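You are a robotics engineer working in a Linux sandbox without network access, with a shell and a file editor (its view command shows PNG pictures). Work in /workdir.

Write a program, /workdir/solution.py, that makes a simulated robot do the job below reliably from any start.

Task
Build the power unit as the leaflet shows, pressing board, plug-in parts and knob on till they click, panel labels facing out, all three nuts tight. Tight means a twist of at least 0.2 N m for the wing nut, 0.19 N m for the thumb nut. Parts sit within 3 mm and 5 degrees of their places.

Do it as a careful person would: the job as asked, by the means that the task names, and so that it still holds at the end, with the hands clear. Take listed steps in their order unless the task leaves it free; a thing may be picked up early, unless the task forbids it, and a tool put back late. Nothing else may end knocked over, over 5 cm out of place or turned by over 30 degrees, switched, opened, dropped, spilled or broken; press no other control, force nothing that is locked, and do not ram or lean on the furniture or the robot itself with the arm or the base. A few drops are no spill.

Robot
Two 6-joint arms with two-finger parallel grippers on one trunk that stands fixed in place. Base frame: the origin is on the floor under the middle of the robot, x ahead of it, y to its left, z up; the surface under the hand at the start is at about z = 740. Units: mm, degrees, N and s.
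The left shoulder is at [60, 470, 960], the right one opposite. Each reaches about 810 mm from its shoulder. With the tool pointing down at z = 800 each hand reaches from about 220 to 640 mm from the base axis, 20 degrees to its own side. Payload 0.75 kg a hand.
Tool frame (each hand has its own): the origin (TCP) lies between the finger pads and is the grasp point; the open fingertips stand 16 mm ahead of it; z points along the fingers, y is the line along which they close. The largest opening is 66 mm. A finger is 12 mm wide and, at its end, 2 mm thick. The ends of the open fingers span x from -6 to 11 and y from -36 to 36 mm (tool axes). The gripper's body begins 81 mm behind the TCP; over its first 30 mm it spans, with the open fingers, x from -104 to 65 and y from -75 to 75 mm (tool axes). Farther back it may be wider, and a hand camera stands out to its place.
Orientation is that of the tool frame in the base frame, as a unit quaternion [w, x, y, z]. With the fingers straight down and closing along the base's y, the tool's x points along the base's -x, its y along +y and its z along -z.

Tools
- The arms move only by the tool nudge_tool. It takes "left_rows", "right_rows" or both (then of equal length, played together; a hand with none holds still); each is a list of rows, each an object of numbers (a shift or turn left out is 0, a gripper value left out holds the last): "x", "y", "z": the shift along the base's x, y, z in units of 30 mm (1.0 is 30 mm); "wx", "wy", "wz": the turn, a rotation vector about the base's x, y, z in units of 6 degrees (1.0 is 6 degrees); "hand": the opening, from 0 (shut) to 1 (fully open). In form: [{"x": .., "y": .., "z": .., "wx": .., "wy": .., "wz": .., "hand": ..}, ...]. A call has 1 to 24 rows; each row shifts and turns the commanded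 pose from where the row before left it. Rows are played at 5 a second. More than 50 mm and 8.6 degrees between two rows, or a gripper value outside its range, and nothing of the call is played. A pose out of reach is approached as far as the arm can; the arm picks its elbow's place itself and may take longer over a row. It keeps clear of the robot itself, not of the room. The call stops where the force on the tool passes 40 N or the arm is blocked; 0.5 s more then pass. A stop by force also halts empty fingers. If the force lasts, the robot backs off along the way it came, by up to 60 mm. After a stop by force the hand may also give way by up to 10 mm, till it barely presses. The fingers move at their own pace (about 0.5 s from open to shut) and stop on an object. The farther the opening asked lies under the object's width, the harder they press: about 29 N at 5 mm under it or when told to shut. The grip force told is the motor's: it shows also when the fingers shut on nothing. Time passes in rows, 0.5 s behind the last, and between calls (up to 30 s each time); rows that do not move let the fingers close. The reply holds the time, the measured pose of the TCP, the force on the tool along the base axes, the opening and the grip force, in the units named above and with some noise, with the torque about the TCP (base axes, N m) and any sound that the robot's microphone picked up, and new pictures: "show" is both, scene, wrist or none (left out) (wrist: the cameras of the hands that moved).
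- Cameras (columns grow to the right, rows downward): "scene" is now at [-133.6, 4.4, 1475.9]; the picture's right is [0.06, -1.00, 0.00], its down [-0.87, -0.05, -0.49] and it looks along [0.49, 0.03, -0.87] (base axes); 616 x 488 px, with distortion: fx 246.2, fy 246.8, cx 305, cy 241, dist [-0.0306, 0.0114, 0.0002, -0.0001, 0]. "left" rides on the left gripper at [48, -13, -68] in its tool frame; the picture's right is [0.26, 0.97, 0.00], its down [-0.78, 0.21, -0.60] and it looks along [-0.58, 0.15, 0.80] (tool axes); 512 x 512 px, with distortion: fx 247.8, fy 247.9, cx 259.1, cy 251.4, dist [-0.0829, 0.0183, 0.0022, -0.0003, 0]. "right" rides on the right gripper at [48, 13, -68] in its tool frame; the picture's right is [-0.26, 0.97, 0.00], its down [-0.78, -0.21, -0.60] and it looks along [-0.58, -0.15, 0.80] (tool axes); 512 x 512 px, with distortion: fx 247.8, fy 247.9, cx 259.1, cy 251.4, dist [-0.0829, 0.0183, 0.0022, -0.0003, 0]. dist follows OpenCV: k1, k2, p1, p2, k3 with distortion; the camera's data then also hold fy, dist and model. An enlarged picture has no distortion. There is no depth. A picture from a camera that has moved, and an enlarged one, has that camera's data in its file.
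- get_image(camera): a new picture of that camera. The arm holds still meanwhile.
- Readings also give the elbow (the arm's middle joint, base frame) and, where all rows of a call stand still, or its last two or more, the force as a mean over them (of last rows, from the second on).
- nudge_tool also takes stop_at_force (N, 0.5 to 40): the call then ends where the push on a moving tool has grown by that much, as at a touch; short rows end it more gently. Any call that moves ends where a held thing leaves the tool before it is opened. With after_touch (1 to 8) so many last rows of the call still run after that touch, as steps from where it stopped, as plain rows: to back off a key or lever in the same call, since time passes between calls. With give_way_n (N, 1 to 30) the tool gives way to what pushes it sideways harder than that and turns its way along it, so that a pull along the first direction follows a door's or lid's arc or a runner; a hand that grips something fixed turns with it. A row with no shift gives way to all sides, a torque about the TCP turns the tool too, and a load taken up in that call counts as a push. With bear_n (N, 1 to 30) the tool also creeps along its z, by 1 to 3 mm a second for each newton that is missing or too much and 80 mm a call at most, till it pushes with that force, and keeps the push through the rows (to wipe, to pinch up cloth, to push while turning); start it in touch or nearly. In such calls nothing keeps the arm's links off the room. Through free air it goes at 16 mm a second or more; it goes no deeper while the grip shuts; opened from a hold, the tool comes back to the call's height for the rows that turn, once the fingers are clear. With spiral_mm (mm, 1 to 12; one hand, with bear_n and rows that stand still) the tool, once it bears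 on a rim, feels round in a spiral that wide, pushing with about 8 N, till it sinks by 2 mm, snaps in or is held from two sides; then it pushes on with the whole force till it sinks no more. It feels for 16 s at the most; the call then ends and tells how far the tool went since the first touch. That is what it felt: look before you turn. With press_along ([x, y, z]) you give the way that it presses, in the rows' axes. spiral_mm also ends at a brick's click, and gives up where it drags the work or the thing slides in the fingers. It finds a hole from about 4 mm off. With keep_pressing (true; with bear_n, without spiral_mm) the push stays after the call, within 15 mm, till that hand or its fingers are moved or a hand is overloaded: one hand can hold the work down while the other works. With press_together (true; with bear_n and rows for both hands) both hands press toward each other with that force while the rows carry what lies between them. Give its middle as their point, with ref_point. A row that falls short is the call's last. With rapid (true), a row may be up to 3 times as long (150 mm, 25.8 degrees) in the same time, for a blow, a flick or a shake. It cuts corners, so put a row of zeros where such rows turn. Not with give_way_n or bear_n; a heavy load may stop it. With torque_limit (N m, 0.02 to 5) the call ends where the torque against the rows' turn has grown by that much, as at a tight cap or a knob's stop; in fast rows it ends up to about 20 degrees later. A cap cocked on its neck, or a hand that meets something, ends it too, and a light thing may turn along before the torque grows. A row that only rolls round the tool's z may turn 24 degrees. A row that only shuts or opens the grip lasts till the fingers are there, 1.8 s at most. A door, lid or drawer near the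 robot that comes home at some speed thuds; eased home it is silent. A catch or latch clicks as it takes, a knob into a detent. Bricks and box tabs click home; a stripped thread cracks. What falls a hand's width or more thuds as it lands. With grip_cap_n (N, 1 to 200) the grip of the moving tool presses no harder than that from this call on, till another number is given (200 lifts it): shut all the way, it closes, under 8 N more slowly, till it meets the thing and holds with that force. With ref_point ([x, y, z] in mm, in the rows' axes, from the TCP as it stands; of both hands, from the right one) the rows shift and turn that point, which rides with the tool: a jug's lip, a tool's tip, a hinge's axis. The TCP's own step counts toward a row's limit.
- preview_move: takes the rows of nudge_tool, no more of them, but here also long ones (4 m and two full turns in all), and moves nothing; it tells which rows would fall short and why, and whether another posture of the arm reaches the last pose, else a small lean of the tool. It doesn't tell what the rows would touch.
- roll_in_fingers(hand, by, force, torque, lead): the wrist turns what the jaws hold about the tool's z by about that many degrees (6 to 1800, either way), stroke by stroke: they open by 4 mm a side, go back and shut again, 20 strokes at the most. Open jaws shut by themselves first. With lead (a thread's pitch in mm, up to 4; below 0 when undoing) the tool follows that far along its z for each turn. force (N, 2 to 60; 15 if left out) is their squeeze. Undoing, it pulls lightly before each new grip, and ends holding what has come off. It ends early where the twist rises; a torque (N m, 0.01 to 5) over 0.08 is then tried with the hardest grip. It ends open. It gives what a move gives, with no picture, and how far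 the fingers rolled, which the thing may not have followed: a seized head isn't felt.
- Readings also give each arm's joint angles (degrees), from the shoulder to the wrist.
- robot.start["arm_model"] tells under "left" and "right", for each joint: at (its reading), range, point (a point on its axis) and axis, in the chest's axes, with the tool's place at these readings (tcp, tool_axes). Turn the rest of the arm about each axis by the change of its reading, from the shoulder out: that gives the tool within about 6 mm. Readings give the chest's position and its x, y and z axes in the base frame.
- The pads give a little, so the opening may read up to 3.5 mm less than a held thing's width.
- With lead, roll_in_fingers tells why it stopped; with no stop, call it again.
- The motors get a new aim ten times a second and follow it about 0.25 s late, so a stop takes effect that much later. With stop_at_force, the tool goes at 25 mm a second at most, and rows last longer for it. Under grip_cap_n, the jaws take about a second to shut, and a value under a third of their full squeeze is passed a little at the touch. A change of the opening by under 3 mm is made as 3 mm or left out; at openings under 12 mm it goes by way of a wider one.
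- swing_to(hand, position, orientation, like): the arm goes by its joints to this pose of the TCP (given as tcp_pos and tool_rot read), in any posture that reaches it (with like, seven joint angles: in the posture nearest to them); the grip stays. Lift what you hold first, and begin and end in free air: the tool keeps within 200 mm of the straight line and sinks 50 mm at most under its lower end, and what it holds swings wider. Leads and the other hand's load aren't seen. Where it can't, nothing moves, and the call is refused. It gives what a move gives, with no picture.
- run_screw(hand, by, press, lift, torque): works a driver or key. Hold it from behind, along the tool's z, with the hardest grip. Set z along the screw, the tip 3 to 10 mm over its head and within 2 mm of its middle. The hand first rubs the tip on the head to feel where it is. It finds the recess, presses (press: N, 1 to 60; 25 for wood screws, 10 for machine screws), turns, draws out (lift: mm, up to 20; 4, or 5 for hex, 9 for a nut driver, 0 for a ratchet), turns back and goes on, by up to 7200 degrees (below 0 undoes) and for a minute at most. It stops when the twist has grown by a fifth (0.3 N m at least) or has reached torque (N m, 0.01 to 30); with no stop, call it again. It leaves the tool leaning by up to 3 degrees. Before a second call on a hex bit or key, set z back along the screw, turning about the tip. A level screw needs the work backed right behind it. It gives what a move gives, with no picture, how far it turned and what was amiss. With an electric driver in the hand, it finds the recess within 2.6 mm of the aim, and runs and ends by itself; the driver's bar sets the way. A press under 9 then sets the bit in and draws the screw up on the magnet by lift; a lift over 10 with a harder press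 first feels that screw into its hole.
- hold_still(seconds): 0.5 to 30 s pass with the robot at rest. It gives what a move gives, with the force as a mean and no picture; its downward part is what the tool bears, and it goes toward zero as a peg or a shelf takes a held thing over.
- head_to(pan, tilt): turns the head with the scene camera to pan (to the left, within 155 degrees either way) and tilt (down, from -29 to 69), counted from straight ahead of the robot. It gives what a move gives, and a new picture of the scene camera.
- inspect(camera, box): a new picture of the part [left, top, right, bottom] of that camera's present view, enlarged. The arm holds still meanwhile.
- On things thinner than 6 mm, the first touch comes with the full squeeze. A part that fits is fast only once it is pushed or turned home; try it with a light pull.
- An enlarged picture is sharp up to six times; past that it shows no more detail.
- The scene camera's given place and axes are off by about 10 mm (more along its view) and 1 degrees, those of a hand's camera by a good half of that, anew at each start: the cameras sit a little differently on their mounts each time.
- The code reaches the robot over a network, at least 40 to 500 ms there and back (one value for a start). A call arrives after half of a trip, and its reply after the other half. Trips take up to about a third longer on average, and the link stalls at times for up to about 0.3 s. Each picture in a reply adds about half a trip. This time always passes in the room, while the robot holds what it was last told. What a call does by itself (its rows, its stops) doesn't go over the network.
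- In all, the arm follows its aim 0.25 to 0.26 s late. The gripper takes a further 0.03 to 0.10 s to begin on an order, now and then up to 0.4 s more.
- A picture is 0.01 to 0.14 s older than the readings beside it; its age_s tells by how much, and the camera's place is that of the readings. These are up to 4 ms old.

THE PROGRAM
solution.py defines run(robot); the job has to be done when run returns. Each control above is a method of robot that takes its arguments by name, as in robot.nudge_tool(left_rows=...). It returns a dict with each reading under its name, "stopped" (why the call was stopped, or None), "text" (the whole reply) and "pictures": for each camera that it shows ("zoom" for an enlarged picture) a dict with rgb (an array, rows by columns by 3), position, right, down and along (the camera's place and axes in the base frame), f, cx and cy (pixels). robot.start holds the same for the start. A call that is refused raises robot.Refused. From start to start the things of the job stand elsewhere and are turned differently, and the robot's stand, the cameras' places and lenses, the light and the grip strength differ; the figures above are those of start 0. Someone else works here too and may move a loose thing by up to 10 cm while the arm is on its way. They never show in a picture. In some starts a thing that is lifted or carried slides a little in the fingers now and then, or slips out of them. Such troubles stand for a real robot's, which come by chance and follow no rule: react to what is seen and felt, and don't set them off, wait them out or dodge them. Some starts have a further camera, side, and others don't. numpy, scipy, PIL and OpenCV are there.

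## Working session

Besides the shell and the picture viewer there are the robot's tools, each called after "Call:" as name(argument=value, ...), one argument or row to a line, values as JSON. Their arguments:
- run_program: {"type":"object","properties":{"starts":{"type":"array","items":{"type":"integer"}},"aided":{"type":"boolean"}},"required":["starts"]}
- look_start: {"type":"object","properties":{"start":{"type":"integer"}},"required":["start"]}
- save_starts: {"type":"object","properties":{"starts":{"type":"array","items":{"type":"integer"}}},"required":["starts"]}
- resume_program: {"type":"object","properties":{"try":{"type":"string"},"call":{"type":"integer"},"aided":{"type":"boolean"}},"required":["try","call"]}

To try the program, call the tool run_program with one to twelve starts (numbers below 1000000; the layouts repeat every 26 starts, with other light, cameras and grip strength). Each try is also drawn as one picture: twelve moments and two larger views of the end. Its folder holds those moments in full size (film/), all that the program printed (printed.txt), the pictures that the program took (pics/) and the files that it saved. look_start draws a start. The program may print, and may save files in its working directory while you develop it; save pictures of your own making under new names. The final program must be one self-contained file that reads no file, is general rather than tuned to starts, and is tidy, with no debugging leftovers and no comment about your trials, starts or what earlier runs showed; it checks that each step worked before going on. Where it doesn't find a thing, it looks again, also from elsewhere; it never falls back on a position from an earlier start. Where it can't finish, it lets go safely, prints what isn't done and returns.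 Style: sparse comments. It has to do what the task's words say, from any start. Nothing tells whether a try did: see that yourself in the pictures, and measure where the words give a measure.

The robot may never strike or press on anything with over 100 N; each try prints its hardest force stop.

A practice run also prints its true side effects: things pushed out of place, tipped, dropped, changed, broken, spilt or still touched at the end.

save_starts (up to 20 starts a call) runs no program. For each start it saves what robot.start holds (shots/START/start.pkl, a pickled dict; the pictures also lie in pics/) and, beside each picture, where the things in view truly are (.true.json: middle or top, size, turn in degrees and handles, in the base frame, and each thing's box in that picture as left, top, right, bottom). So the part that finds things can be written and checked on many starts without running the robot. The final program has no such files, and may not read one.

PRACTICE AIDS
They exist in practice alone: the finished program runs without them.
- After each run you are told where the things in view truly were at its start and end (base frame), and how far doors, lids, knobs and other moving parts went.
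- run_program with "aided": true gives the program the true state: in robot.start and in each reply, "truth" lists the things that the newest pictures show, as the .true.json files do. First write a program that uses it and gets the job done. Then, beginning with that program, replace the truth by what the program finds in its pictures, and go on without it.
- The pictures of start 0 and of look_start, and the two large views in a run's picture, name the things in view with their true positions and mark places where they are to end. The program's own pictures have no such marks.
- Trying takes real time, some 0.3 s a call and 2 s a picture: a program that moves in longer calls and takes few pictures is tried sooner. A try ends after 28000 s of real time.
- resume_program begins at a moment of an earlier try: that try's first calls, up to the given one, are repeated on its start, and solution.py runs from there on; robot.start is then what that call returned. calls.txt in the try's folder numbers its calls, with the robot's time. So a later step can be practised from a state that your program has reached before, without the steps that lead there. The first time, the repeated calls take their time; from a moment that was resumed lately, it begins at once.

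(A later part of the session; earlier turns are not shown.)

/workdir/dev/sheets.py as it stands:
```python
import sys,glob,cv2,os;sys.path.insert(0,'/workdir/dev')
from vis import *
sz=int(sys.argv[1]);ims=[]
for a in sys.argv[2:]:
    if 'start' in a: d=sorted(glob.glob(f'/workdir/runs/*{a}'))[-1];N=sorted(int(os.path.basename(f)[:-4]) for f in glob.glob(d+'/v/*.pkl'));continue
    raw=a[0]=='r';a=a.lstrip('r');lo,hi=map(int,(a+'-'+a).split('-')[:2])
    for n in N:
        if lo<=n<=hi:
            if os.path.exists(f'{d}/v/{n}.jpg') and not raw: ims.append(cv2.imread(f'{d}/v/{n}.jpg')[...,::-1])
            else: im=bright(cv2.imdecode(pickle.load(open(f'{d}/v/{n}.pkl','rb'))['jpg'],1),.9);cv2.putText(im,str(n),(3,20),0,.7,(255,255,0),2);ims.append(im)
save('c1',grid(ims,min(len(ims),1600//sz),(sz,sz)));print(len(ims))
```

```bash
cd /workdir && awk '$1>=172 && $1<=199' runs/049_start336/trace.txt | cut -c1-150; python3 dev/sheets.py 400 049_start312 58 r66 75 049_start336 156 179 187 189 196; cat src/k_world.py | sed -n 1,330p
```

```text
173 r 4 [-1.2 -4.0 -12.5] [417.3 106.6 780.1] [49.9 61.3 51.1 39.3 44.9 114.8] [1.2 2.6 1.9] 23.2
174 r 1 [-0.0 -0.0 -3.0] [417.5 106.5 777.5] [49.9 61.5 51.2 39.5 44.6 114.5] [2.8 1.7 1.4] 23.2
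175 r 1 [-0.0 -0.0 -3.0] [417.0 106.2 773.7] [49.9 61.9 51.3 39.8 44.4 114.1] [-1.2 -1.3 3.6] 23.2
176 r 1 [-0.0 -0.0 -3.0] [416.6 106.5 770.0] [50.0 62.2 51.3 40.1 44.0 113.9] [-1.7 -2.1 3.1] 23.2
177 r 1 [-0.0 -0.0 -3.0] [416.8 106.8 769.9] [49.9 62.3 51.3 40.3 43.9 113.7] [-5.5 -5.3 6.4] 23.2
178 r 8 [-2.4 -0.0 -1.1] [416.8 106.8 769.7] [49.9 62.3 51.4 40.8 43.8 113.3] [1.9 2.3 4.8] 23.2
180 r 8 [0.0 0.1 -0.3] [416.7 107.0 768.5] [49.8 62.6 51.3 41.4 43.9 112.8] [-2.4 -2.7 7.8] 23.2
181 r 2 [3.4 4.6 16.1] [416.8 107.2 768.5] [49.8 62.6 51.2 41.4 43.9 112.8] [4.6 3.7 -1.4] 23.2
182 r 2 [0.0 0.0 0.0] [415.4 107.6 768.7] [49.9 62.6 51.2 41.5 44.1 112.9] [-4.7 -6.4 5.6] 34.8
183 r 2 [0.0 0.0 0.0] [414.9 106.9 768.1] [49.9 62.6 51.2 41.2 44.3 113.1] [-8.3 -8.0 1.0] 31.6
184 r 4 [-1.7 -0.2 41.7] [414.7 106.6 797.9] [49.9 59.3 51.7 39.2 46.5 115.9] [11.7 14.3 -6.4] 31.6
185 r 17 [-101.8 -567.7 215.1] [315.0 -468.7 1020.3] [-0.2 -19.8 115.2 0.3 84.7 -0.1] [0.8 0.7 -6.0] 31.6
186 l 18 [48.3 -399.0 -105.4] [363.9 84.5 910.6] [-61.3 37.8 61.9 21.4 91.2 58.5] [-6.0 11.7 -1.4] 65.9
188 l 7 [61.5 29.4 -113.8] [423.4 107.0 803.2] [-47.2 42.6 71.6 4.8 67.0 40.9] [0.7 -2.4 2.4] 34.0
190 l 1 [-0.4 -3.0 10.6] [420.6 107.5 797.1] [-47.2 42.1 73.9 4.3 64.4 41.3] [9.2 -10.3 -3.2] 34.0
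191 l 2 [-3.7 2.7 -29.5] [419.1 107.0 783.8] [-47.3 43.5 74.1 3.9 63.2 42.1] [-1.4 1.8 2.3] 34.0
192 l 3 [-1.3 -0.9 -9.4] [419.7 106.6 775.6] [-47.2 44.3 74.3 3.9 62.0 42.1] [1.4 -1.8 3.6] 34.0
193 l 3 [-1.9 0.1 -8.2] [418.7 107.4 768.3] [-47.2 44.8 74.9 3.9 60.9 41.8] [0.8 0.9 4.6] 34.0
194 l 2 [0.0 0.0 0.0] [416.8 107.1 767.9] [-47.4 44.8 75.0 3.9 61.0 41.6] [-0.3 -0.2 10.1] 23.2
195 l 3 [5.0 -4.9 38.0] [413.0 111.4 768.4] [-47.4 44.9 74.8 4.0 62.8 41.2] [3.8 -3.4 -19.5] 23.2
197 l 4 [-1.5 3.1 72.6] [405.3 119.8 772.9] [-47.4 44.9 74.0 4.1 67.2 41.3] [-0.7 0.3 -5.6] 23.5
198 l 2 [0.0 0.0 0.0] [405.2 119.8 772.4] [-47.4 44.9 74.1 4.1 67.1 41.3] [-0.7 -0.2 -5.4] 23.5
199 l 3 [2.1 -1.8 39.1] [399.4 126.6 776.9] [-47.4 45.0 73.3 4.2 70.7 41.4] [5.4 -6.4 -22.3] 23.5
8


# ---------------------------------------------------------------- what is where

LOOKOUTS = {
    "left": [(-55, 5, 95, 0, 85, -65), (-25, 15, 85, -5, 100, -15), (-30, 20, 85, 10, 55, -35),
             (-60, 50, 45, 20, 100, -120), (-5, 5, 120, -60, 45, -100), (20, 10, 90, -5, 60, -145),
             (30, -5, 95, 0, 65, -140), (10, 20, 100, -10, 90, 5), (15, 15, 80, 5, 105, 25),
             (10, -5, 120, 30, 60, 85), (5, 15, 90, 25, 75, 115), (-30, 10, 110, 45, 55, 130),
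             (-50, 0, 125, 50, 35, 60), (-55, 45, 50, 25, 80, 90)],
    "right": [(25, 20, 80, 10, 95, 40), (55, 5, 90, 10, 70, 135), (35, 10, 115, 40, 50, 115),
              (-15, 5, 115, 50, 55, 65), (45, 20, 70, -15, 105, -90), (55, 45, 55, -30, 75, -75),
              (50, 20, 95, -40, 40, -90), (50, 35, 60, -30, 70, -150), (45, 5, 115, -35, 60, -160),
              (30, 15, 80, -15, 65, -155), (25, 10, 90, -35, 65, -150)]}
STOCK = {"rack": [("front panel", shift(0, -20, 4)), ("rear panel", shift(0, 20, 4))],
         "fuse holder": [("fuse", shift(0, -18, 8)), ("fuse", shift(0, 18, 8))]}
LANDMARKS = ["lid", "board", "chassis", "seat"]
SUNDRIES = ["rack", "fuse holder", "transformer", "relay", "capacitor", "capacitor", "terminal block", "knob",
            "choke", "thumb nut", "thumb nut", "disc", "fan", "heat sink", "wing nut"]
GIVE = [(1, 0.3, 0.7, 1, 2, 1), (4, 0.4, 5, 1.5, 8, 1.5), (5, 1.5, 5, 8, 12, 8)]
SWINGS = [(0, a, 0) for a in (0, -6, 6, -15, 15, -30, 30)]
SKEWS = [(0, a, 0) for a in (-60, -45, 45, 60)] + [(x, 0, z) for x, z in product((0, -12, 12), repeat=2)]
PANEL_LEANS = np.outer((1, -1), (20, 45, 68, 112)).ravel() * DEG
STUDS = [shift(-126, 0, 70), shift(126, 0, 70)]
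UNIT_OUTLINE = np.vstack([np.linspace((*a, 0), (*b, 0), 24) for corners in (rect(268, 164), rect(64, 28, 70, -96))
                          for a, b in zip(corners, np.roll(corners, 1, 0))])


def joined(bodies):
    return Shape([s.at(T) for shape, T in bodies for s in shape.solids])


def level(T):
    return shift(*T[:2, 3], BENCH) @ rz(heading(T[:, 0]))


def swung(tool, pose, swings):
    """Where a held thing would be, had it turned about the pads by each of these rotation vectors."""
    return [tool @ about(PAD, turn(np.multiply(swing, DEG))) @ pose for swing in swings]


def grip_prior(tool, pose, give, roll=0.0):
    """Information matrix of a held thing that gives by these mm and degrees at the pads, and rolls about its z."""
    T, lever = tool @ pose, np.eye(6)
    lever[:3, 3:] = skew(apply(tool, PAD) - T[:3, 3])
    motions = np.c_[lever @ np.kron(np.eye(2), tool[:3, :3]) * give * np.repeat((1, DEG), 3), np.r_[0, 0, 0, roll * DEG * T[:3, 2]]]
    return np.linalg.inv(motions @ motions.T)


def fit_any_way(views, kind, pose, others):
    """The fit of a part near this pose that may lie on any side, or lean on something."""
    shape, best = kind.shape, Fit(pose)
    for tilt in (1.5, 12, 12):
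        if tilt < 5:
            starts = [T @ twin for T in kind.lookalikes(pose, True) for twin in kind.twins[:2]]
        else:
            middle = apply(best.pose, shape.middle)
            starts = [about(middle, turn(spin)) @ best.pose for spin in Rotation.random(160, random_state=len(starts)).as_rotvec()]
        prior = spread(6, 1 + tilt / 2, tilt, 15)
        rough = sorted((fit(views, shape, T, prior, others, catch=5, count=120) for T in starts), key=lambda f: -f.score)
        for T in [best.pose, *[f.pose @ twin for f in rough[:8] for twin in kind.twins]]:
            f = fit(views, shape, T, prior, others, count=400)
            f.score = np.sqrt(f.score * agreement(views, shape, f.pose, others))
            best = f if f.score > best.score + tilt / 1000 else best
        if best.score > 0.66:
            break
    return best


def right_way_up(views, thing, pose, others):
    """Of the poses with this outline, the one that the markings speak for, else the one that took the least tumbling."""
    ways = (thing.kind.flips[:, None] @ thing.kind.twins).reshape(-1, 4, 4)
    votes = sum(evidence(view, thing.shape, fit(view, thing.shape, pose, spread(2, 2, 2, 2), others).pose @ ways, others)
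                for view in views)
    return pose @ ways[np.argmax(votes - [3 * norm(offset(thing.pose, T)[3:]) for T in pose @ ways])]


def fit_leaning(views, shape, T, others):
    """The fit of a large part near this pose that may lie aslant on something."""
    middle = apply(T, shape.middle)
    views = sorted(views, key=lambda view: -view.scale(middle) * view.inside(view.project(middle), 1))[:6]
    for catch in (25, 15, 6):
        f = fit(views, shape, T, spread(15, 10, 10, 8), others, catch=catch, count=250)
        T = f.pose
    f.score = float(np.sqrt(f.score * agreement(views, shape, T, others)))
    return f


class World:
    """What is where, as far as the hand cameras have shown it."""

    def __init__(self, arms):
        self.arms, self.things, self.leaflet, self.free = arms, [], None, None

    def named(self, name):
        return next(thing for thing in self.things if thing.name == name)

    def nearest_arm(self, point):
        return min(self.arms, key=lambda arm: norm(arm.shoulder[:3, 3] - point))

    def other_arm(self, arm):
        return self.arms[1 - self.arms.index(arm)]

    def bodies(self, *without):
        return [(thing.shape, thing.pose) for thing in self.things if thing not in without]

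    def relief(self, *without):
        room = [(ROBOT, shift(0, 0, BENCH))] + ([] if self.leaflet is None else [(LEAFLET_STAIRS, self.leaflet)])
        return Relief(room + self.bodies(*without))

    def look_around(self, change=0):
        views = []
        for arm in self.arms:
            for k, q in enumerate(LOOKOUTS[arm.side]):
                arm.swing(np.add(q, change) * DEG, (66, 66, 45, 66, 20)[k % 5])
                views.append(arm.picture())
            arm.swing(PARK)
        return views

    def finder(self, views, *without):
        finder = Finder(views)
        if self.leaflet is not None:
            finder.explain(SHAPES["leaflet"], self.leaflet, wholly=True)
        for body in self.bodies(*without):
            finder.explain(*body)
        return finder

    def learn(self, views):
        """Finds the arms' errors."""
        for arm in self.arms:
            own = [view for view in views if view.arm is arm]
            find_mount(arm, own)
            arm.bench_tint = find_bench_tint([arm.locate(view) for view in own])
        matches = match_features(views)
        calibrate(self.arms, views, matches, (8, 6, 4, 3, 2, 1, 0.5, 0.3, 0.2, 0.15, 0.15))
        self.leaflet, self.things = find_leaflet(views, matches), []
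        self.recognise(views, LANDMARKS)
        sightings = [sightings_of(views, thing.shape, thing.pose, self.bodies(thing)) for thing in self.things]
        calibrate(self.arms, views, matches, (0.2, 0.15, 0.15, 0.15), sightings)
        self.leaflet, self.things = find_leaflet(views, matches), []

    def recognise(self, views, names, least=0.5):
        """Adds the named things that the views show, and returns the names of the others."""
        finder, missing = self.finder(views), []
        top, open_top = finder.bench()
        for name in names:
            stock = STOCK.get(name, [])
            shape = joined([(SHAPES[part], T) for part, T in [(name, np.eye(4)), *stock]])
            covered = finder.covered()
            area = grown(top, -2) & ~grown(covered, 2) if name == "wing nut" else grown(top, 1) & ~covered
            if shape.radius < 50:
                bulky = grown(grown(~grown(open_top | covered, 1) & ~(finder.bare & grown(open_top, 4)), -9), 13)
                area &= ~bulky | (finder.CELLS[..., 0] < 550)
            fits = finder.find(shape, KINDS[name].lying, area & within_reach(finder.CELLS, 740))
            note(name[:5] + " " + "/".join("%.0f" % (100 * f.score) for f in fits[:2]))  #D
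            if fits and fits[0].score > least:
                finder.explain(shape, fits[0].pose)
                self.things += [Thing(name, fits[0].pose), *[Thing(part, fits[0].pose @ T) for part, T in stock]]
            else:
                missing.append(name)
            for view in views:
                view.blurred = {}
        self.free = top & (finder.bare | grown(finder.covered(), 5))
        return missing

    def survey(self):
        for arm in reversed(self.arms):
            arm.swing(PARK)
        views = []
        for change, least in ((0, 0.5), ((6, -3, 0, 0, 0, 15), 0.43), ((-6, -3, 0, 0, 0, -10), 0.35)):
            views = views[::2] + self.look_around(change)
            self.learn(views)
            missing = self.recognise(views, LANDMARKS + SUNDRIES, least)
            if not missing:
                return
        raise Trouble("not found: " + ", ".join(missing))

    def make_way(self, arm):
        """Parks the other arm."""
        for other in self.arms:
            if other is not arm and not other.parked:
                other.travel(other.kin.tool(PARK), self.relief())

    def face(self, point, distance, direction, arms):
        """Takes a camera to where it has the point in free view, from about that direction."""
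        relief, options = self.relief(), []
        turns = np.array([rz(yaw * DEG) @ ry(lean * DEG) @ DOWN for yaw in range(0, 360, 15) for lean in range(-30, 30, 10)])
        for arm, far in product(arms, (1, 1.4, 2)):
            tools = shift(point) @ turns @ shift(-apply(arm.kin.eye, far * distance * unit(np.array([0, -0.25, 1]))))
            cost = (arm.kin.strain(tools) + 4 * (1 - unit((tools @ arm.kin.eye)[:, :3, 3] - point) @ unit(direction))
                    + 0.6 * far + 0.1 * abs(arm.kin.rough_joints(tools) - arm.q).max(1))
            cost[relief.pinch(tools, OPENING) > -25] = np.inf
            options.append((cost.min(), arm, tools[cost.argmin()]))
        cost, arm, T = min(options, key=lambda option: option[0])
        if not np.isfinite(cost):
            raise Trouble("no camera gets there")
        self.make_way(arm)
        arm.travel(T, relief, OPENING)
        return arm

    def directions(self, point, count):
        """Directions to look from, the first from the nearest shoulder."""
        first = heading(self.nearest_arm(point).shoulder[:3, 3] - point)
        return [np.array([np.cos(a), np.sin(a), 1.3]) for a in first + np.array([0, 100, -100, 180, 50, -50])[:count] * DEG]

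    def sides(self, thing):
        """The same for a thing; a standing panel is looked at from its label first."""
        if thing.kind.lying:
            return self.directions(thing.middle, 5)
        label = thing.pose[:3, 1] * (1 if "rear" in thing.name else -1)
        return [label + 1.3 * UP, 1.3 * UP - label]

    def sight(self, arm, thing, prior, search, *seats):
        """Looks closely at a thing; True, and its pose is renewed, if it is about where it should be."""
        view, others = arm.close_view(apply(thing.pose, thing.shape.corners), search + 5), self.bodies(thing)
        f = best_of(fit(view, thing.shape, T, prior, others, reach) for T in (thing.pose, *seats) for reach in (search, 0))
        if thing.shape.radius < 50 and (f.score < (0.45 if seats else 0.6) or not thing.told):
            tries = [fit(view, thing.shape, T, prior, others, 5, count=200) for T in thing.kind.lookalikes(f.pose)]
            for rough in sorted(tries, key=lambda f: -f.score)[:3]:
                other = fit(view, thing.shape, rough.pose, prior, others)
                if other.score > f.score + 0.04:
                    f = other
            f.pose = min(f.pose @ thing.kind.twins, key=lambda T: norm(offset(thing.pose, T)[3:]))
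            if norm(offset(thing.pose, f.pose)[3:]) > 25 * DEG:
                thing.votes[:] = 0
        for seat in seats:
            seated = fit(view, thing.shape, seat, spread(0.3, 0.2, 0.2, 0.4), others, catch=1.5)
            f = seated if seated.score > f.score - 0.06 else f
        colours = agreement([view], thing.shape, f.pose, others)
        log("sight", thing.name, f.score, colours, f.count, offset(thing.pose, f.pose) * U)  #D
        snap(view, [(thing.shape, f.pose)], others, thing.name)  #D
        if f.score < 0.42 or f.score * colours < (0.04 if f.score > 0.52 and f.count > 250 else 0.2):
            return False
        thing.pose = f.pose
        if not thing.told:
            thing.vote(evidence(view, thing.shape, [f.pose @ twin for twin in thing.kind.twins], others))
            log("votes", thing.votes)  #D
        return True

    def tell_apart(self, thing):
        """Looks at a thing from several sides, till it is clear which way round it is."""
        for direction in self.sides(thing):
            if thing.told:
                break
            arm = self.face(thing.middle, 140 + thing.shape.radius, direction, self.arms)
            if not self.sight(arm, thing, thing.kind.prior, 10):
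                return False
        thing.votes[0] = max(thing.votes[0], DECISIVE)
        return True

    def second_view(self, load):
        """The other hand's picture of a held panel, which is turned to face it meanwhile."""
        arm, relief = load.arm, self.relief(load.thing)
        other, back = self.other_arm(arm), raised(arm.tool, 20)
        arm.slide(back)
        tools = np.array([about(apply(back, PAD), rz(yaw * DEG)) @ back for yaw in range(-90, 91, 15)])
        facing = abs(tools[:, :3, 1] @ unit((other.shoulder - back)[:3, 3]))
        effort = np.minimum(arm.kin.strain(tools), 3) + 0.3 * abs(arm.kin.rough_joints(tools) - arm.q).max(1)
        arm.travel(tools[np.argmax(facing - effort)], relief, None, load.hull)
        other.watch(arm.tool[:3, 3])
        view = other.close_view(apply(arm.tool, np.vstack([apply(load.pose, load.thing.shape.corners), (0, 0, -75)])), 25)
        shown = inv(arm.tool) @ view.pose
        arm.travel(back, relief, None, load.hull)
        view.pose, view.hand, view.shades = arm.tool @ shown, [], np.ones(4)
        return view

    def sight_panel(self, load):
        """Renews a panel's place in the fingers. Its own hand's camera sees little more than its edge."""
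        arm, shape, view = load.arm, load.thing.shape, self.second_view(load)
        tool, fingers = arm.tool, joined(finger_bodies(np.eye(4), arm.width))
        loose = grip_prior(tool, load.pose, (6, 6, 6, 1, 8, 1))
        panel = best_of(fit(view, shape, T, loose, (), 28, 4, 300) for T in swung(tool, load.pose, SWINGS))
        panel = best_of(fit(view, shape, panel.pose @ shift(x, 0, 0), loose) for x in (0, -8.5, 8.5))
        gripped, flat = apply(inv(load.pose), PAD) * (1, 0, 1), grip_prior(tool, np.eye(4), (3, 0.3, 3, 0.4, 0.4, 0.4))
        pads = apply(panel.pose, gripped + list(product(range(-8, 9, 4), [0], range(-8, 13, 4))))
        hand = max((fit(view, fingers, shift(pad - apply(tool, PAD)) @ tool, flat, [(shape, panel.pose)], 0, 2.5) for pad in pads),
                   key=lambda f: f.score - 0.008 * norm(apply(inv(panel.pose) @ f.pose, PAD) - gripped))
        snap(view, [(shape, panel.pose), (fingers, hand.pose)], [], "panel")  #D
        load.seen = min(panel.score, hand.score) > 0.35
        if load.seen:
            own, pose = arm.close_view(apply(tool @ load.pose, shape.corners), 9), inv(hand.pose) @ panel.pose
            edge = fit(own, shape, own.tool @ pose, grip_prior(own.tool, pose, (0.05, 0.3, 0.05, 0.7, 0.05, 1)),
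                       self.bodies(load.thing), catch=2)
            log("panel", panel.score, hand.score, edge.score, offset(load.pose, pose) * U, offset(pose, inv(own.tool) @ edge.pose) * U)  #D
            snap(own, [(shape, edge.pose)], self.bodies(load.thing), "edge")  #D
            load.pose = inv(own.tool) @ edge.pose if edge.score > 0.4 else pose
        load.thing.pose = arm.tool @ load.pose

    def sight_held(self, load, doubt=0.0):
        """Renews a thing's place in the fingers. The farther it seems to have moved, the clearer that has to show."""
        arm, thing = load.arm, load.thing
        view, others = arm.close_view(apply(arm.tool @ load.pose, thing.shape.corners), 9), self.bodies(thing)
        tool, T = view.tool, view.tool @ load.pose
        firm, slid, askew = (grip_prior(tool, load.pose, give, 4 * thing.kind.rolls) for give in GIVE)

        def merit(f):
            ways = [offset(tool @ pose, f.pose) for pose in load.anchors]
            return f.score - min(0.16, *(0.005 * norm(way[:3]) + 0.3 * norm(way[3:]) for way in ways))

        rolled = [tool @ pose @ rz(a * DEG) for pose in load.anchors for a in (0, -7, 7)[:1 + 2 * thing.kind.rolls]]
        skewed = swung(tool, load.pose, [*SKEWS, *np.outer((-24, -12, 12, 24), tool[2, :3])]) + [raised(T, -12), raised(T, -20)]
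        guesses = [(firm, rolled, 0, 1, 0.03),
                   (slid, swung(tool, load.squared(load.pose), SWINGS), 11, max(0.9 * load.score, 0.5), 0.06),
                   (askew, skewed, 11, 0.45 - doubt, 0.12)]
        f = fit(view, thing.shape, T, 100 * firm, others, catch=0.5) if load.seen else Fit(T)
        for prior, poses, search, poor, gain in guesses:
            if f.score < poor:
                other = max((fit(view, thing.shape, pose, prior, others, search, catch)
                             for pose, catch in product(poses, (3,) if search else (3, 1))), key=merit)
                if merit(other) > max(merit(f) + gain + doubt, 0.3):
                    f = other
                    if search:
                        load.anchors[1:] = [inv(tool) @ f.pose]
                        log("anchor", offset(load.pose, load.anchors[1]) * U)  #D
        log("held", f.score, f.count, offset(load.pose, inv(tool) @ f.pose) * U, arm.width)  #D
        snap(view, [(thing.shape, f.pose)], others, "held")  #D
        load.seen = f.score > 0.3
        if load.seen:
            load.pose, load.score = inv(tool) @ f.pose, f.score
        thing.pose = arm.tool @ load.pose
        return load.seen

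    def sight_unit(self, arm, search=0.0):
        """Renews the unit's pose as this camera sees it; False if too little of it is seen where it should be."""
        chassis, view = self.named("chassis"), arm.picture()
        frame = [chassis, *[thing for thing in map(self.named, LARGE) if thing.host][:1]]
        shape, others = joined([(thing.shape, inv(chassis.pose) @ thing.pose) for thing in frame]), self.bodies(*frame)
        prior, yaws = (spread(12, 2, 0.4, 6), (0, -3, 3, -6, 6)) if search > 10 else (spread(2, 2, 0.4, 0.7), [0])
        starts = [about(apply(arm.tool, PAD), rz(yaw * DEG)) @ chassis.pose for yaw in yaws]
        f = best_of(fit(view, shape, level(T), prior, others, reach, 2.5, 1000, T) for T, reach in product(starts, {0, search}))
```

View /workdir/pics/c1.png

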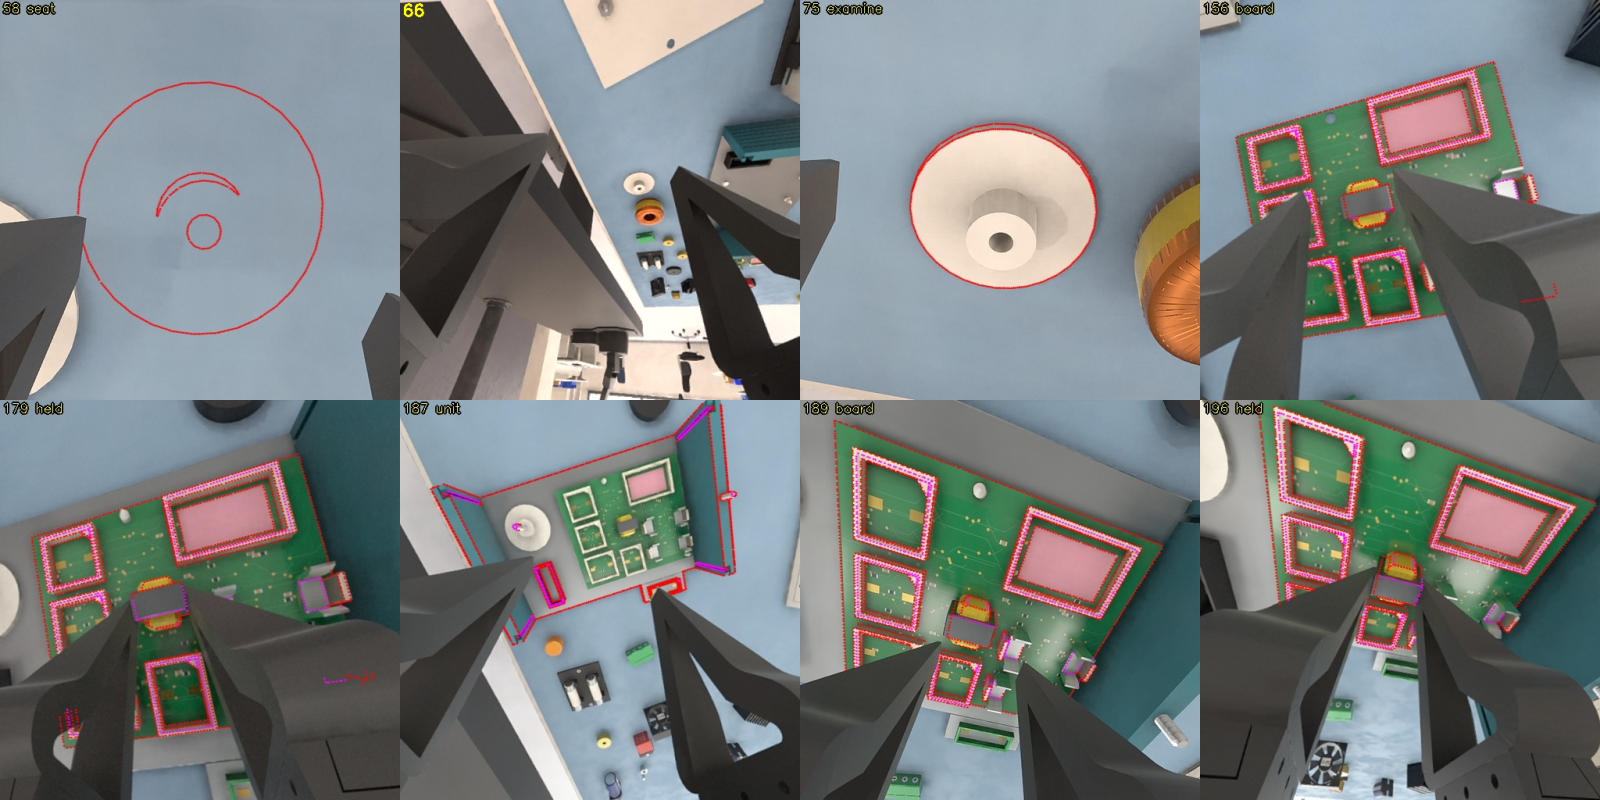

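```bash
cd /workdir
sed -n '330,$p' src/k_world.py; cat src/i_things.py
```

```text
        f = best_of(fit(view, shape, level(T), prior, others, reach, 2.5, 1000, T) for T, reach in product(starts, {0, search}))
        log("unit", f.score, f.count, offset(chassis.pose, f.pose) * U)  #D
        snap(view, [(shape, f.pose)], others, "unit")  #D
        if f.score > (0.38 if norm(offset(chassis.pose, f.pose)[:3]) < 1.5 else 0.45) and f.count > 35:
            chassis.pose = f.pose
            return True
        return False

    def check_unit(self, arm):
        if not self.sight_unit(arm, 8):
            self.named("chassis").lost = True
            raise Trouble("the unit is not where it was")

    def find_panel(self, thing, finder, near):
        """The fit of a lost panel, which may stand in a slot, or lie or lean in the cells near."""
        shape, flat = thing.shape, FallenPanel(thing.name)
        places = [("rack", T) for _, T in STOCK["rack"]] + [(site.host, site.pose) for site in STEPS if site.part == thing.name]
        standing = best_of(finder.refine(shape, self.named(host).pose @ T @ shift(x, 0, 0) @ twin, spread(3, 0.4, 5, 2))
                           for (host, T), x, twin in product(places, (0, -20, 20), KINDS[thing.name].twins))
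        leaning = [shift(0, 0, 1 - min(np.cos(a), 0) * PANEL_HEIGHT) @ rx(a) for a in PANEL_LEANS]
        level_rests = [raised(rest, floor) for rest, floor in product(flat.rests, (1, 19, 70))]
        starts = [f.pose for rest in leaning + level_rests for f in finder.find(shape, [rest], near & grown(self.free, 8))[:1]]
        best = standing
        for _ in range(2):
            best = best_of([best, *[fit_leaning(finder.views, shape, T, finder.known) for T in starts]])
            starts = [best.pose @ shift(x, 0, 0) @ twin @ turned for x, twin, turned in
                      product((0, -30, 30), flat.twins, KINDS[thing.name].twins)]
        log("search", thing.name, standing.score, best.score, apply(best.pose, shape.middle), best.pose[2, :3] * 10)  #D
        return best if best.score > standing.score + 0.06 else standing

    def candidates(self, thing, views, near):
        """Fits of a lost thing in the cells near, the best first."""
        whole = [other for other in self.things if other is thing or thing.name == "chassis" and other.host]
        shape = joined([(other.shape, inv(thing.pose) @ other.pose) for other in whole])
        finder, heights = self.finder(views, *whole), self.relief(*whole).height(Finder.CELLS, True)
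        if "panel" in thing.name:
            return [self.find_panel(thing, finder, near)]
        fits = finder.find(shape, thing.kind.rests, near & grown(grown(self.free, 8), -10) & ~finder.covered())
        large = thing.name in LARGE
        for floor in (6, 13, 30, 70, 82)[:4 + large] if thing.fallen and (large or not fits or fits[0].score < 0.66) else ():
            area = near & grown(grown(abs(heights - floor) < 0.3 * floor + 3, -1), 4)
            fits += finder.find(shape, [raised(rest, floor) for rest in thing.kind.rests], area)
        if thing.fallen and large:
            starts = [f.pose for f in fits] + [raised(thing.pose, -fall) for fall in range(0, 130, 15)]
            best = best_of(fit_leaning(views, shape, T, finder.known) for T in starts)
            fits = [fit_leaning(views, shape, best.pose @ shift(x, 0, 0), finder.known) for x in range(-60, 61, 15)]
        log("search", thing.name, [(round(f.score, 2), *map(round, apply(f.pose, shape.middle))) for f in fits])  #D
        return sorted(fits, key=lambda f: -f.score)

    def examine(self, thing, pose):
        """Settles how a small part lies that is about at this pose, from close views all round."""
        shape, middle = thing.shape, apply(pose, thing.shape.middle)
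        views = [self.face(middle, 150 + shape.radius, direction, self.arms).close_view(apply(pose, shape.corners), 30)
                 for direction in self.directions(middle, 4)]
        f = fit_any_way(views, thing.kind, pose, self.bodies(thing))
        if len(thing.kind.flips) > 1:
            f.pose = right_way_up(views, thing, f.pose, self.bodies(thing))
        f.pose = thing.kind.settled(f.pose)
        log("examine", thing.name, f.score, apply(f.pose, shape.middle), f.pose[2, :3] * 10)  #D
        [snap(view, [(shape, f.pose)], self.bodies(thing), "examine") for view in views]  #D
        return f

    def search(self, thing):
        """Finds a thing again that is not where it was: nearby first, then anywhere."""
        last, views, radius = np.r_[thing.middle[:2], BENCH + 10], [], thing.shape.radius
        directions, best = self.directions(last, 6), Fit(thing.pose)
        for looks, reach, least in ((directions[:3], 150, 0.55), (directions[3:], 250, 0.52), ([], 2000, 0.42)):
            views += [self.face(last, 270 + radius, direction, self.arms).picture() for direction in looks]
            if not looks:
                self.make_way(None)
                views += self.look_around()
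            near = (norm(Finder.CELLS - last[:2], axis=2) < reach) & within_reach(Finder.CELLS, 760)
            for f in self.candidates(thing, views, near)[:3]:
                if radius < 50 and f.score > least - 0.2:
                    f = self.examine(thing, f.pose)
                best = best_of((best, f))
                if best.score > 0.55:
                    break
            if best.score > least:
                return thing.found(best.pose)
        raise Trouble(f"the {thing.name} is not to be found")

    def loose(self, *without):
        """The small parts that lie on the bench."""
        return [thing for thing in self.things
                if not thing.host and thing.shape.radius < 45 and thing.name != "fuse" and thing not in without]

    def route(self, thing, site, crowd=()):
        kind, goal = thing.kind, self.named(site.host).pose @ site.pose
        route = Route(self.arms, kind, self.relief(thing, *crowd), goal @ (ANY_TURN if site.torque else kind.same))
        if kind.lying:
            halfway = [rest for rest in kind.rests if abs(rest[2, 2]) < 0.5 and thing.pose[2, 2] < -0.2]
            route.add_stops(self.free, [np.eye(4), *halfway, *thing.as_it_lies], [thing.middle, goal[:3, 3]], crowd)
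        return route

    def route_aside(self, thing, footprint=np.zeros((0, 3)), ways=()):
        route, taken = Route(self.arms, thing.kind, self.relief(thing), np.zeros((0, 4, 4))), np.zeros_like(self.free)
        taken[cells_of(footprint)] = True
        route.add_stops(self.free & ~grown(taken, 8), ways or thing.as_it_lies or [np.eye(4)], [thing.middle])
        return route

    def route_upright(self, thing):
        """The route that leaves an overturned part as nearly upright as a hand can; it tips the rest of the way."""
        for tilt in np.array([0, 26, 36, 60, 75, 90]) * DEG:
            aside = self.route_aside(thing, ways=[raised(grounded(thing.shape, rx(tilt)), 3)])
            route = Route(self.arms, thing.kind, aside.relief, aside.stops.reshape(-1, 4, 4))
            route.add_stops(self.free, thing.as_it_lies or [np.eye(4)], [thing.middle])
            if route.pick(thing.pose).arm:
                return route
        raise Trouble(f"the {thing.name} cannot be turned upright")

    def has_room_for(self, load):
        return "panel" in load.thing.name or self.route_aside(load.thing).put(load.arm, inv(load.pose), load.width)[0] < np.inf

    def meeting(self, load, grasp):
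        """The pose in mid air at which the other hand can best take the load by this grasp."""
        giver, taker, hold = load.arm, self.other_arm(load.arm), inv(load.pose)
        axes, across = np.array([hold[:3, 2], grasp[:3, 2]]), unit((taker.shoulder - giver.shoulder)[:3, 3])
        vee = turn(Rotation.align_vectors([across - UP, -across - UP], axes)[0].as_rotvec()) @ shift(-load.thing.shape.middle)
        poses = np.array([shift(x, 0, z) @ rz(yaw * DEG) @ ry(lean * DEG) @ vee for x, z, yaw, lean in
                          product((330, 370, 410), (940, 980, 1020), range(-30, 31, 15), (0, -15, -30))])
        cost = sum(arm.kin.strain(poses @ G @ shift(0, 0, back)) for arm, G in ((giver, hold), (taker, grasp)) for back in (0, -70))
        if not np.isfinite(cost.min()):
            raise Trouble(f"the {load.thing.name} cannot be handed over")
        return poses[cost.argmin()]

    def blockers(self, thing, site):
        """The parts that leave this one no route, and the ground that it needs; None if they are not to blame."""
        crowd, poses = self.loose(thing), [thing.pose]
        route = self.route(thing, site, crowd)
        while len(poses) < 5:
            pick = route.pick(poses[-1])
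            if pick.arm is None:
                return None
            _, pose, there = route.put(pick.arm, pick.grasp, pick.width)
            if there:
                break
            poses.append(pose)
        ground = posed(np.array(poses), thing.kind.hull)
        blockers = list(compress(crowd, meets(ground[1:], crowd).any(1)))
        return blockers or sorted(crowd, key=lambda other: norm(other.middle - thing.middle))[:1], ground

    def route_cost(self, thing, site, pose):
        """What the part's route would cost with the unit at that pose."""
        chassis = self.named("chassis")
        now, chassis.pose = chassis.pose, pose
        cost, chassis.pose = self.route(thing, site, self.loose(thing)).pick(thing.pose).cost, now
        return cost

    def overreach(self, poses, sites):
        """By how far the sites are out of easy reach, with the unit at each of the poses."""
        excess = []
        for site in sites:
            place = next((step.pose for step in STEPS if step.part == site.host), np.eye(4)) @ site.pose
            part = self.named(site.part)
            shoulders = sorted(SHOULDERS.values(), key=lambda at: norm(at - part.middle))[:1 + (part.shape.radius < 110)]
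            excess.append(np.min([norm((poses @ place)[..., :2, 3] - at[:2], axis=-1) for at in shoulders], 0) - site.reach)
        return np.array(excess)

    def pulls(self, sites, any_way):
        """The pulls on a stud that there is room for, those first that bring the sites best within reach."""
        chassis, crowd, options = self.named("chassis"), self.loose(), []
        fixed = self.relief(chassis, *crowd, *[thing for thing in self.things if thing.host])
        room = room_in(self.free & (fixed.height(Finder.CELLS, True) == 0))
        weights = np.array([10] + [1.5 if site.torque else 0.4 for site in sites[1:]])
        for stud, way in product(STUDS, ANY_TURN[:, :3, 0]):
            poses = dragged(level(chassis.pose), stud[:3, 3], way, 180)
            ground, steps = posed(poses, UNIT_OUTLINE), np.arange(len(poses))
            gaps, met = room[cells_of(ground)].min(1), np.maximum.accumulate(meets(ground, crowd), axis=1)
            met &= np.array([[gaps_to[1:].min() < gaps_to[0] + 1] for gaps_to in
                             (norm((ground - thing.middle)[..., :2], axis=-1).min(1) for thing in crowd)], bool).reshape(-1, 1)
            want = weights @ np.maximum(self.overreach(poses, sites) + 25, 0)
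            cost = want + 50 * met.sum(0) + 3 * steps
            useful = (np.minimum.accumulate(gaps) >= min(14, gaps[0] - 1)) & (steps % 4 == 3 if any_way else want < want[0] - 50)
            options += [(cost[k], stud, 10 * k * way, met[:, k], poses[:k + 1]) for k in steps[useful]]
        kind, relief = KINDS["stud"], self.relief()
        grasps = (kind.same[:, None] @ kind.grasps).reshape(-1, 4, 4)
        holds = grasp_costs(self.arms, relief, chassis.pose @ STUDS, grasps, np.full(len(grasps), 16), True)
        for cost, stud, move, met, poses in sorted(options, key=lambda option: option[0]):
            tools = chassis.pose @ stud @ grasps
            strain = holds[int(stud is STUDS[1])] + [arm.kin.strain(shift(move) @ tools) for arm in self.arms]
            a, g = np.unravel_index(strain.argmin(), strain.shape)
            if strain.min() < 2.5:
                yield Pull(cost, self.arms[a], tools[g], move, list(compress(crowd, met)), poses)

    def freeing_pull(self, thing, sites):
        """The pull that best gives a route to a part that has none."""
        options = [(pull.cost + 80 * self.route_cost(thing, sites[0], pull.poses[-1]), pull)
                   for pull in islice(self.pulls(sites, True), 90) if thing not in pull.blockers]
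        cost, pull = min(options, key=lambda option: option[0], default=(np.inf, None))
        log("freeing", len(options), sum(np.isfinite(o[0]) for o in options), cost)  #D
        if not np.isfinite(cost):
            raise Trouble(f"the {thing.name} or its place is out of reach")
        return pull


# ---------------------------------------------------------------- how parts are gripped, and where they go

PAD = np.array([3.7, 0.0, 14.0])
YAWS = 24
ANY_TURN = np.array([rz(2 * np.pi * k / YAWS) for k in range(YAWS)])
DECISIVE = 20.0
LARGE = ["lid", "board"]
PANEL_HEIGHT = 61.5


def hand_points(fine):
    """Points on the shut hand's underside in tool axes, and how far each moves per mm of opening."""
    points = []
    for side, d in product((-1, 1), (0, 3, 6, 10, 14, 19, 25, 32, 40, 49, 59, 70) if fine else (0, 18, 40, 65)):
        gap = 5.5 if fine else 20
        xs = np.linspace(-1.3 - 0.364 * d, 8.7 + 0.218 * d + 8 * (d > 55), 2 + int((10 + 0.6 * d) / gap))
        ys = np.linspace(1.65 + 0.377 * d, 0.1 * d, 1 + int(0.28 * d / gap + 0.5))
        points += [(x, side * y, TIP - d, side / 2) for x in xs for y in ys]
    for x0, x1, half, z in ((-24, 24, 82, -75), (40, 58, 22, -68), (65, 66, 25, -81), (-110, -40, 25, -88), (-112, -110, 25, -135),
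                            (-30, 30, 30, -140), (-30, 30, 30, -210)):
        points += [(x, y, z, 0) for x in np.linspace(x0, x1, 1 + round((x1 - x0) / 22))
                   for y in np.linspace(-half, half, 1 + round(half / 11))]
    points = np.array(points)
    return points[:, :3], points[:, 3:] * (0, 1, 0)


HAND_POINTS = {fine: hand_points(fine) for fine in (False, True)}


def hand_at(width, fine=False):
    points, motion = HAND_POINTS[fine]
    return points + np.asarray(width)[..., None, None] * motion


class Kind:
    """A sort of part. A pinch is the closing axis (or its angle from y), the width there, the point between the pads
    and, if it is a poor one, a price.
    `same` and `alike` count the turns about z that leave the part as it is, or nearly so; `flips` those about x.
    The hand may lean by `most` degrees (by `last` when it puts the part in), and open by `room` more than the width.
    A part that `rolls` does so in the grip."""

    askew = 0.45

    def __init__(self, name, pinches, same=1, alike=1, flips=1, lying="z", fallen="", most=180, last=180, room=30, rolls=False):
        self.name, self.shape, self.last, self.room, self.rolls = name, SHAPES[name], last, room, rolls
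        self.same, self.twins = ANY_TURN[::YAWS // same], ANY_TURN[::YAWS // alike]
        self.flips = np.array([about(self.shape.middle, rx(2 * np.pi * k / flips)) for k in range(flips)])
        self.prior = spread(6, 1.5, 0.7, 12) if lying else spread(1.5, 0.3, 0.12, 2)
        self.lying, self.rests = rests(self.shape, lying), rests(self.shape, lying + fallen)
        grasps = []
        for (axis, width, point, *price), flip, lean in product(pinches, (0, 180)[:1 + same % 2], range(-180, 180, 10)):
            frame = rx(90 * DEG) if axis == "z" else rz({"x": 90, "y": 0}.get(axis, axis) * DEG)
            G = shift(point) @ frame @ rz(flip * DEG) @ ry(lean * DEG) @ DOWN @ shift(-PAD)
            if (axis == "z" or abs(lean) <= most) and self.shape.distance(apply(G, hand_at(width + 3, True))).min() > 0.3:
                grasps.append((G, width, sum(price)))
        self.grasps, self.widths, self.prices = (np.array([g[k] for g in grasps]) for k in range(3))
        low, high = self.shape.low, self.shape.high
        xs, ys = (np.linspace(low[k], high[k], 2 + int((high[k] - low[k]) / 18)) for k in (0, 1))
        self.hull = np.array(list(product(xs, ys, (low[2], high[2])[:1 + (name not in LARGE)])))
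        self.top = np.r_[pinches[0][2][:2] if pinches else (0, 0), high[2]]
        if same == YAWS:
            self.hull[:, :2] *= np.minimum(1, high[0] / (norm(self.hull[:, :2], axis=1, keepdims=True) + 1e-9))

    def settled(self, pose):
        """Of the poses that are as good as this one, the nearest to a known way of lying."""
        same = [about(self.shape.middle, rx(a * DEG)) for a in range(360)] if self.name == "fuse" else self.same
        return max(pose @ same, key=lambda T: max(rest[2, :3] @ T[2, :3] for rest in self.rests))

    def lookalikes(self, pose, overturned=False):
        """Other ways in which the part could lie on this spot."""
        middle, floor = apply(pose, self.shape.middle), apply(pose, self.shape.corners)[:, 2].min()
        for rest in (rest for rest in self.rests if overturned or rest[2, 2] * pose[2, 2] > -0.8):
            axis = np.argmin(abs(rest[2, :3]))
            first = heading(pose[:, np.argmin(abs(pose[2, :3]))]) - heading(rest[:, axis])
            for T in ANY_TURN[:YAWS // len(self.same) if abs(rest[2, 2]) > 0.9 else YAWS:2]:
                yield shift(*middle[:2], floor) @ T @ rz(first) @ rest


class FallenPanel(Kind):
    """A panel that lies or leans, and has to be taken by its long edges."""

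    askew = 0.8

    def __init__(self, name):
        super().__init__(name, [("z", PANEL_HEIGHT, (x, y, PANEL_HEIGHT / 2), abs(x) / 100)
                                for x, y in product(range(-112, 113, 14), (-2.2, 2.2))], lying="yY")
        square = abs(self.grasps[:, 1, 2]) > 0.8
        self.grasps, self.widths, self.prices = self.grasps[square], self.widths[square], self.prices[square]
        self.twins, self.prior = np.array([about(self.shape.middle, ry(a)) for a in (0, np.pi)]), spread(5, 2, 2, 4)


KINDS = {kind.name: kind for kind in (
    Kind("chassis", []),
    Kind("stud", [("y", 6, (0, 0, 6.5))], same=YAWS, most=40),
    Kind("rack", []),
    Kind("fuse holder", []),
    Kind("lid", [("y", 13, (0, 0, 21))], most=40),
    Kind("board", [("x", 22, (-4.7, 2, 16)), ("y", 22, (-4.7, 2, 14))], most=50, room=12),
    Kind("front panel", [("y", 2, (0, 0, 42))], alike=2, lying="", most=30),
    Kind("rear panel", [("y", 2, (0, 0, 42))], alike=2, lying="", most=30),
    Kind("fuse", [("y", 14, (0, 0, 7)), ("y", 14, (11, 0, 7), 0.6), ("y", 14, (-11, 0, 7), 0.6)], same=2, most=40, last=14),
    Kind("transformer", [("y", 54, (0, 0, 18))], same=YAWS, fallen="x"),
    Kind("seat", [("y", 20, (0, 0, 9.5)), ("y", 54, (0, 0, 1.5), 3)], same=YAWS, fallen="xZ", most=130),
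    Kind("relay", [("x", 20, (0, 0, 20)), ("y", 28, (0, 0, 20)), ("z", 32, (0, 0, 16))], alike=2,
         lying="zxy", fallen="Z"),
    Kind("capacitor", [("x", 23.5, (0, 0, 29)), ("y", 23.5, (0, 0, 29)), ("z", 43, (0, 0, 21.5)),
                       ("x", 26, (0, 0, 4.5), 2), ("y", 26, (0, 0, 4.5), 2)], alike=4, lying="zx", fallen="Z", rolls=True),
    Kind("terminal block", [("x", 40, (0, 0, 16)), ("y", 14, (0, 0, 16)), ("z", 24, (0, 0, 12))],
         alike=2, lying="zy", fallen="xZ"),
    Kind("knob", [("y", 24, (0, 0, 9))], same=YAWS, flips=2, fallen="xZ"),
    Kind("choke", [(101.25, 25, (0, 0, 14)), (11.25, 25, (0, 0, 14)),
                   ("x", 25, (0, 0, 17), 1), ("x", 32, (0, 0, 3.5), 1), ("y", 28, (0, 0, 3.5), 1), ("z", 21, (0, 0, 10.5), 1)],
         alike=2, fallen="xyZ", rolls=True),
    Kind("thumb nut", [("y", 25.5, (0, 0, 8))], same=YAWS, fallen="xZ"),
    Kind("disc", [("y", 46, (0, 0, 6))], same=YAWS, most=50),
    Kind("fan", [("x", 15, (0, 0, 38)), ("y", 50, (0, 0, 38)), ("x", 15, (0, 0, 25), 1), ("y", 50, (0, 0, 25), 1),
                 ("z", 50, (0, 0, 25), 1)], alike=2, flips=4, fallen="x"),
    Kind("heat sink", [("x", 50, (0, 0, 21)), ("y", 30, (0, 0, 21))], same=2, fallen="xyZ"),
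    Kind("wing nut", [("x", 34, (0, 0, 10)), (107, 33.5, (0, -1, 10), 3), ("x", 34, (0, 0, 6.5), 0.3)],
         same=2, fallen="ydZ", most=140))}


class Site:
    """A part's place on its host. The part meets the host `entry` mm above it, and has found its way in
    when less than `snug` mm are left. It comes down from a little aside (`shy`) if a wall is near.
    Beyond `reach` from the shoulder, the unit is drawn nearer first."""

    def __init__(self, part, host, place, entry, snug=3.2, clicks=False, torque=0.0, shy=(0, 0, 0), reach=620):
        self.part, self.host, self.pose, self.entry, self.snug = part, host, shift(place), entry, snug
        self.clicks, self.torque, self.shy, self.reach = clicks, torque, shy, reach


NUT_GRIPS = {"wing nut": (14, shift(0, 0, 5) @ DOWN @ shift(-PAD)), "thumb nut": (25.5, shift(0, 0, 7.5) @ DOWN @ shift(-PAD))}
STEPS = [
    Site("seat", "chassis", (-80, 34, 6), 53, reach=655),
    Site("board", "chassis", (40, 0, 11.7), 9, 4.3, clicks=True, shy=(-8, 0, 0), reach=655),
    Site("transformer", "chassis", (-80, 34, 9), 12, reach=655),
    Site("disc", "chassis", (-80, 34, 39), 20, reach=655),
    Site("wing nut", "chassis", (-80, 34, 48), 11, 7.5, torque=0.2, reach=582),
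    Site("choke", "board", (-48, -38, 2), 6, clicks=True),
    Site("capacitor", "board", (-50, 2, 2), 6, clicks=True),
    Site("capacitor", "board", (-50, 40, 2), 6, clicks=True),
    Site("heat sink", "board", (34, 40, 2), 6, clicks=True),
    Site("relay", "board", (-6, -42, 2), 6, clicks=True),
    Site("fuse", "board", (43, -8, 7), 11, 5.7, clicks=True, reach=580),
    Site("fuse", "board", (43, -40, 7), 11, 5.7, clicks=True, reach=580),
    Site("terminal block", "chassis", (70, -98, 6), 6, clicks=True),
    Site("fan", "chassis", (-80, -40, 6), 16),
    Site("front panel", "chassis", (0, -75, 6), 62, 8, reach=560),
    Site("rear panel", "chassis", (0, 75, 6), 62, 8, reach=560),
    Site("lid", "chassis", (0, 0, 68), 15),
    Site("knob", "lid", (70, -48, 4), 12.5, clicks=True),
    Site("thumb nut", "chassis", (-126, 0, 70), 13, 9.5, torque=0.19, reach=578),
    Site("thumb nut", "chassis", (126, 0, 70), 13, 9.5, torque=0.19, reach=578)]


class Thing:
    """A thing in the room; once built in, it rides on its host."""

    def __init__(self, name, pose):
        self.name, self.kind, self.shape = name, KINDS[name], SHAPES[name]
        self.host, self.local = None, pose
        self.lost, self.fallen, self.misses = False, False, 0
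        self.votes = np.zeros(len(self.kind.twins))

    @property
    def pose(self):
        return self.host.pose @ self.local if self.host else self.local

    @pose.setter
    def pose(self, T):
        if self.host:
            self.host.pose = T @ inv(self.local)
        else:
            self.local = T

    @property
    def middle(self):
        return apply(self.pose, self.shape.middle)

    @property
    def as_it_lies(self):
        """Its resting pose, in a list, unless that is upright."""
        return [T for T in (rest @ twin for rest, twin in product(self.kind.rests[1:], self.kind.twins))
                if T[2, :3] @ self.pose[2, :3] > 0.9][:1]

    @property
    def overturned(self):
        """Whether it lies so that no mere changes of grip get it upright."""
        return self.pose[2, 2] < (0.9 if "panel" in self.name else 0.3 if self.name in ("seat", "wing nut") else -2)

    @property
    def told(self):
        """Whether it is known which way round it is."""
        return (self.votes[0] - self.votes[1:] >= DECISIVE).all()

    def found(self, pose):
        self.pose, self.votes, self.lost = pose, 0 * self.votes, False
        self.kind = FallenPanel(self.name) if "panel" in self.name and self.overturned else KINDS[self.name]

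    def vote(self, votes):
        votes = self.votes + votes
        self.pose, votes = self.pose @ self.kind.twins[votes.argmax()], np.roll(votes, -votes.argmax())
        self.votes = votes - votes[1:].max()


class Load:
    """A thing in a hand, with its pose in tool axes. Its anchors are the poses that it was taken in and has slid to."""

    def __init__(self, arm, thing, grasp, width):
        self.arm, self.thing, self.grasp, self.width, self.score, self.seen = arm, thing, grasp, width, 0.0, False
        self.pose = self.squared(inv(arm.tool) @ thing.pose)
        self.anchors = [self.pose]

    def squared(self, T):
        """The pose once the fingers have centred it."""
        pad, closing = apply(T @ self.grasp, PAD), (T @ self.grasp)[:3, 1]
        square = turn(unit(np.cross(closing, (0, 1, 0))) * np.arccos(min(closing[1], 1)))
        return shift(0, -pad[1], 0) @ about(pad, square) @ T

    @property
    def held(self):
        return self.arm.width > 0.35 * self.width - 0.5

    @property
    def hull(self):
        return apply(self.pose, self.thing.kind.hull)

    def height_over(self, place):
        return (self.arm.tool @ self.pose - place)[2, 3]
```

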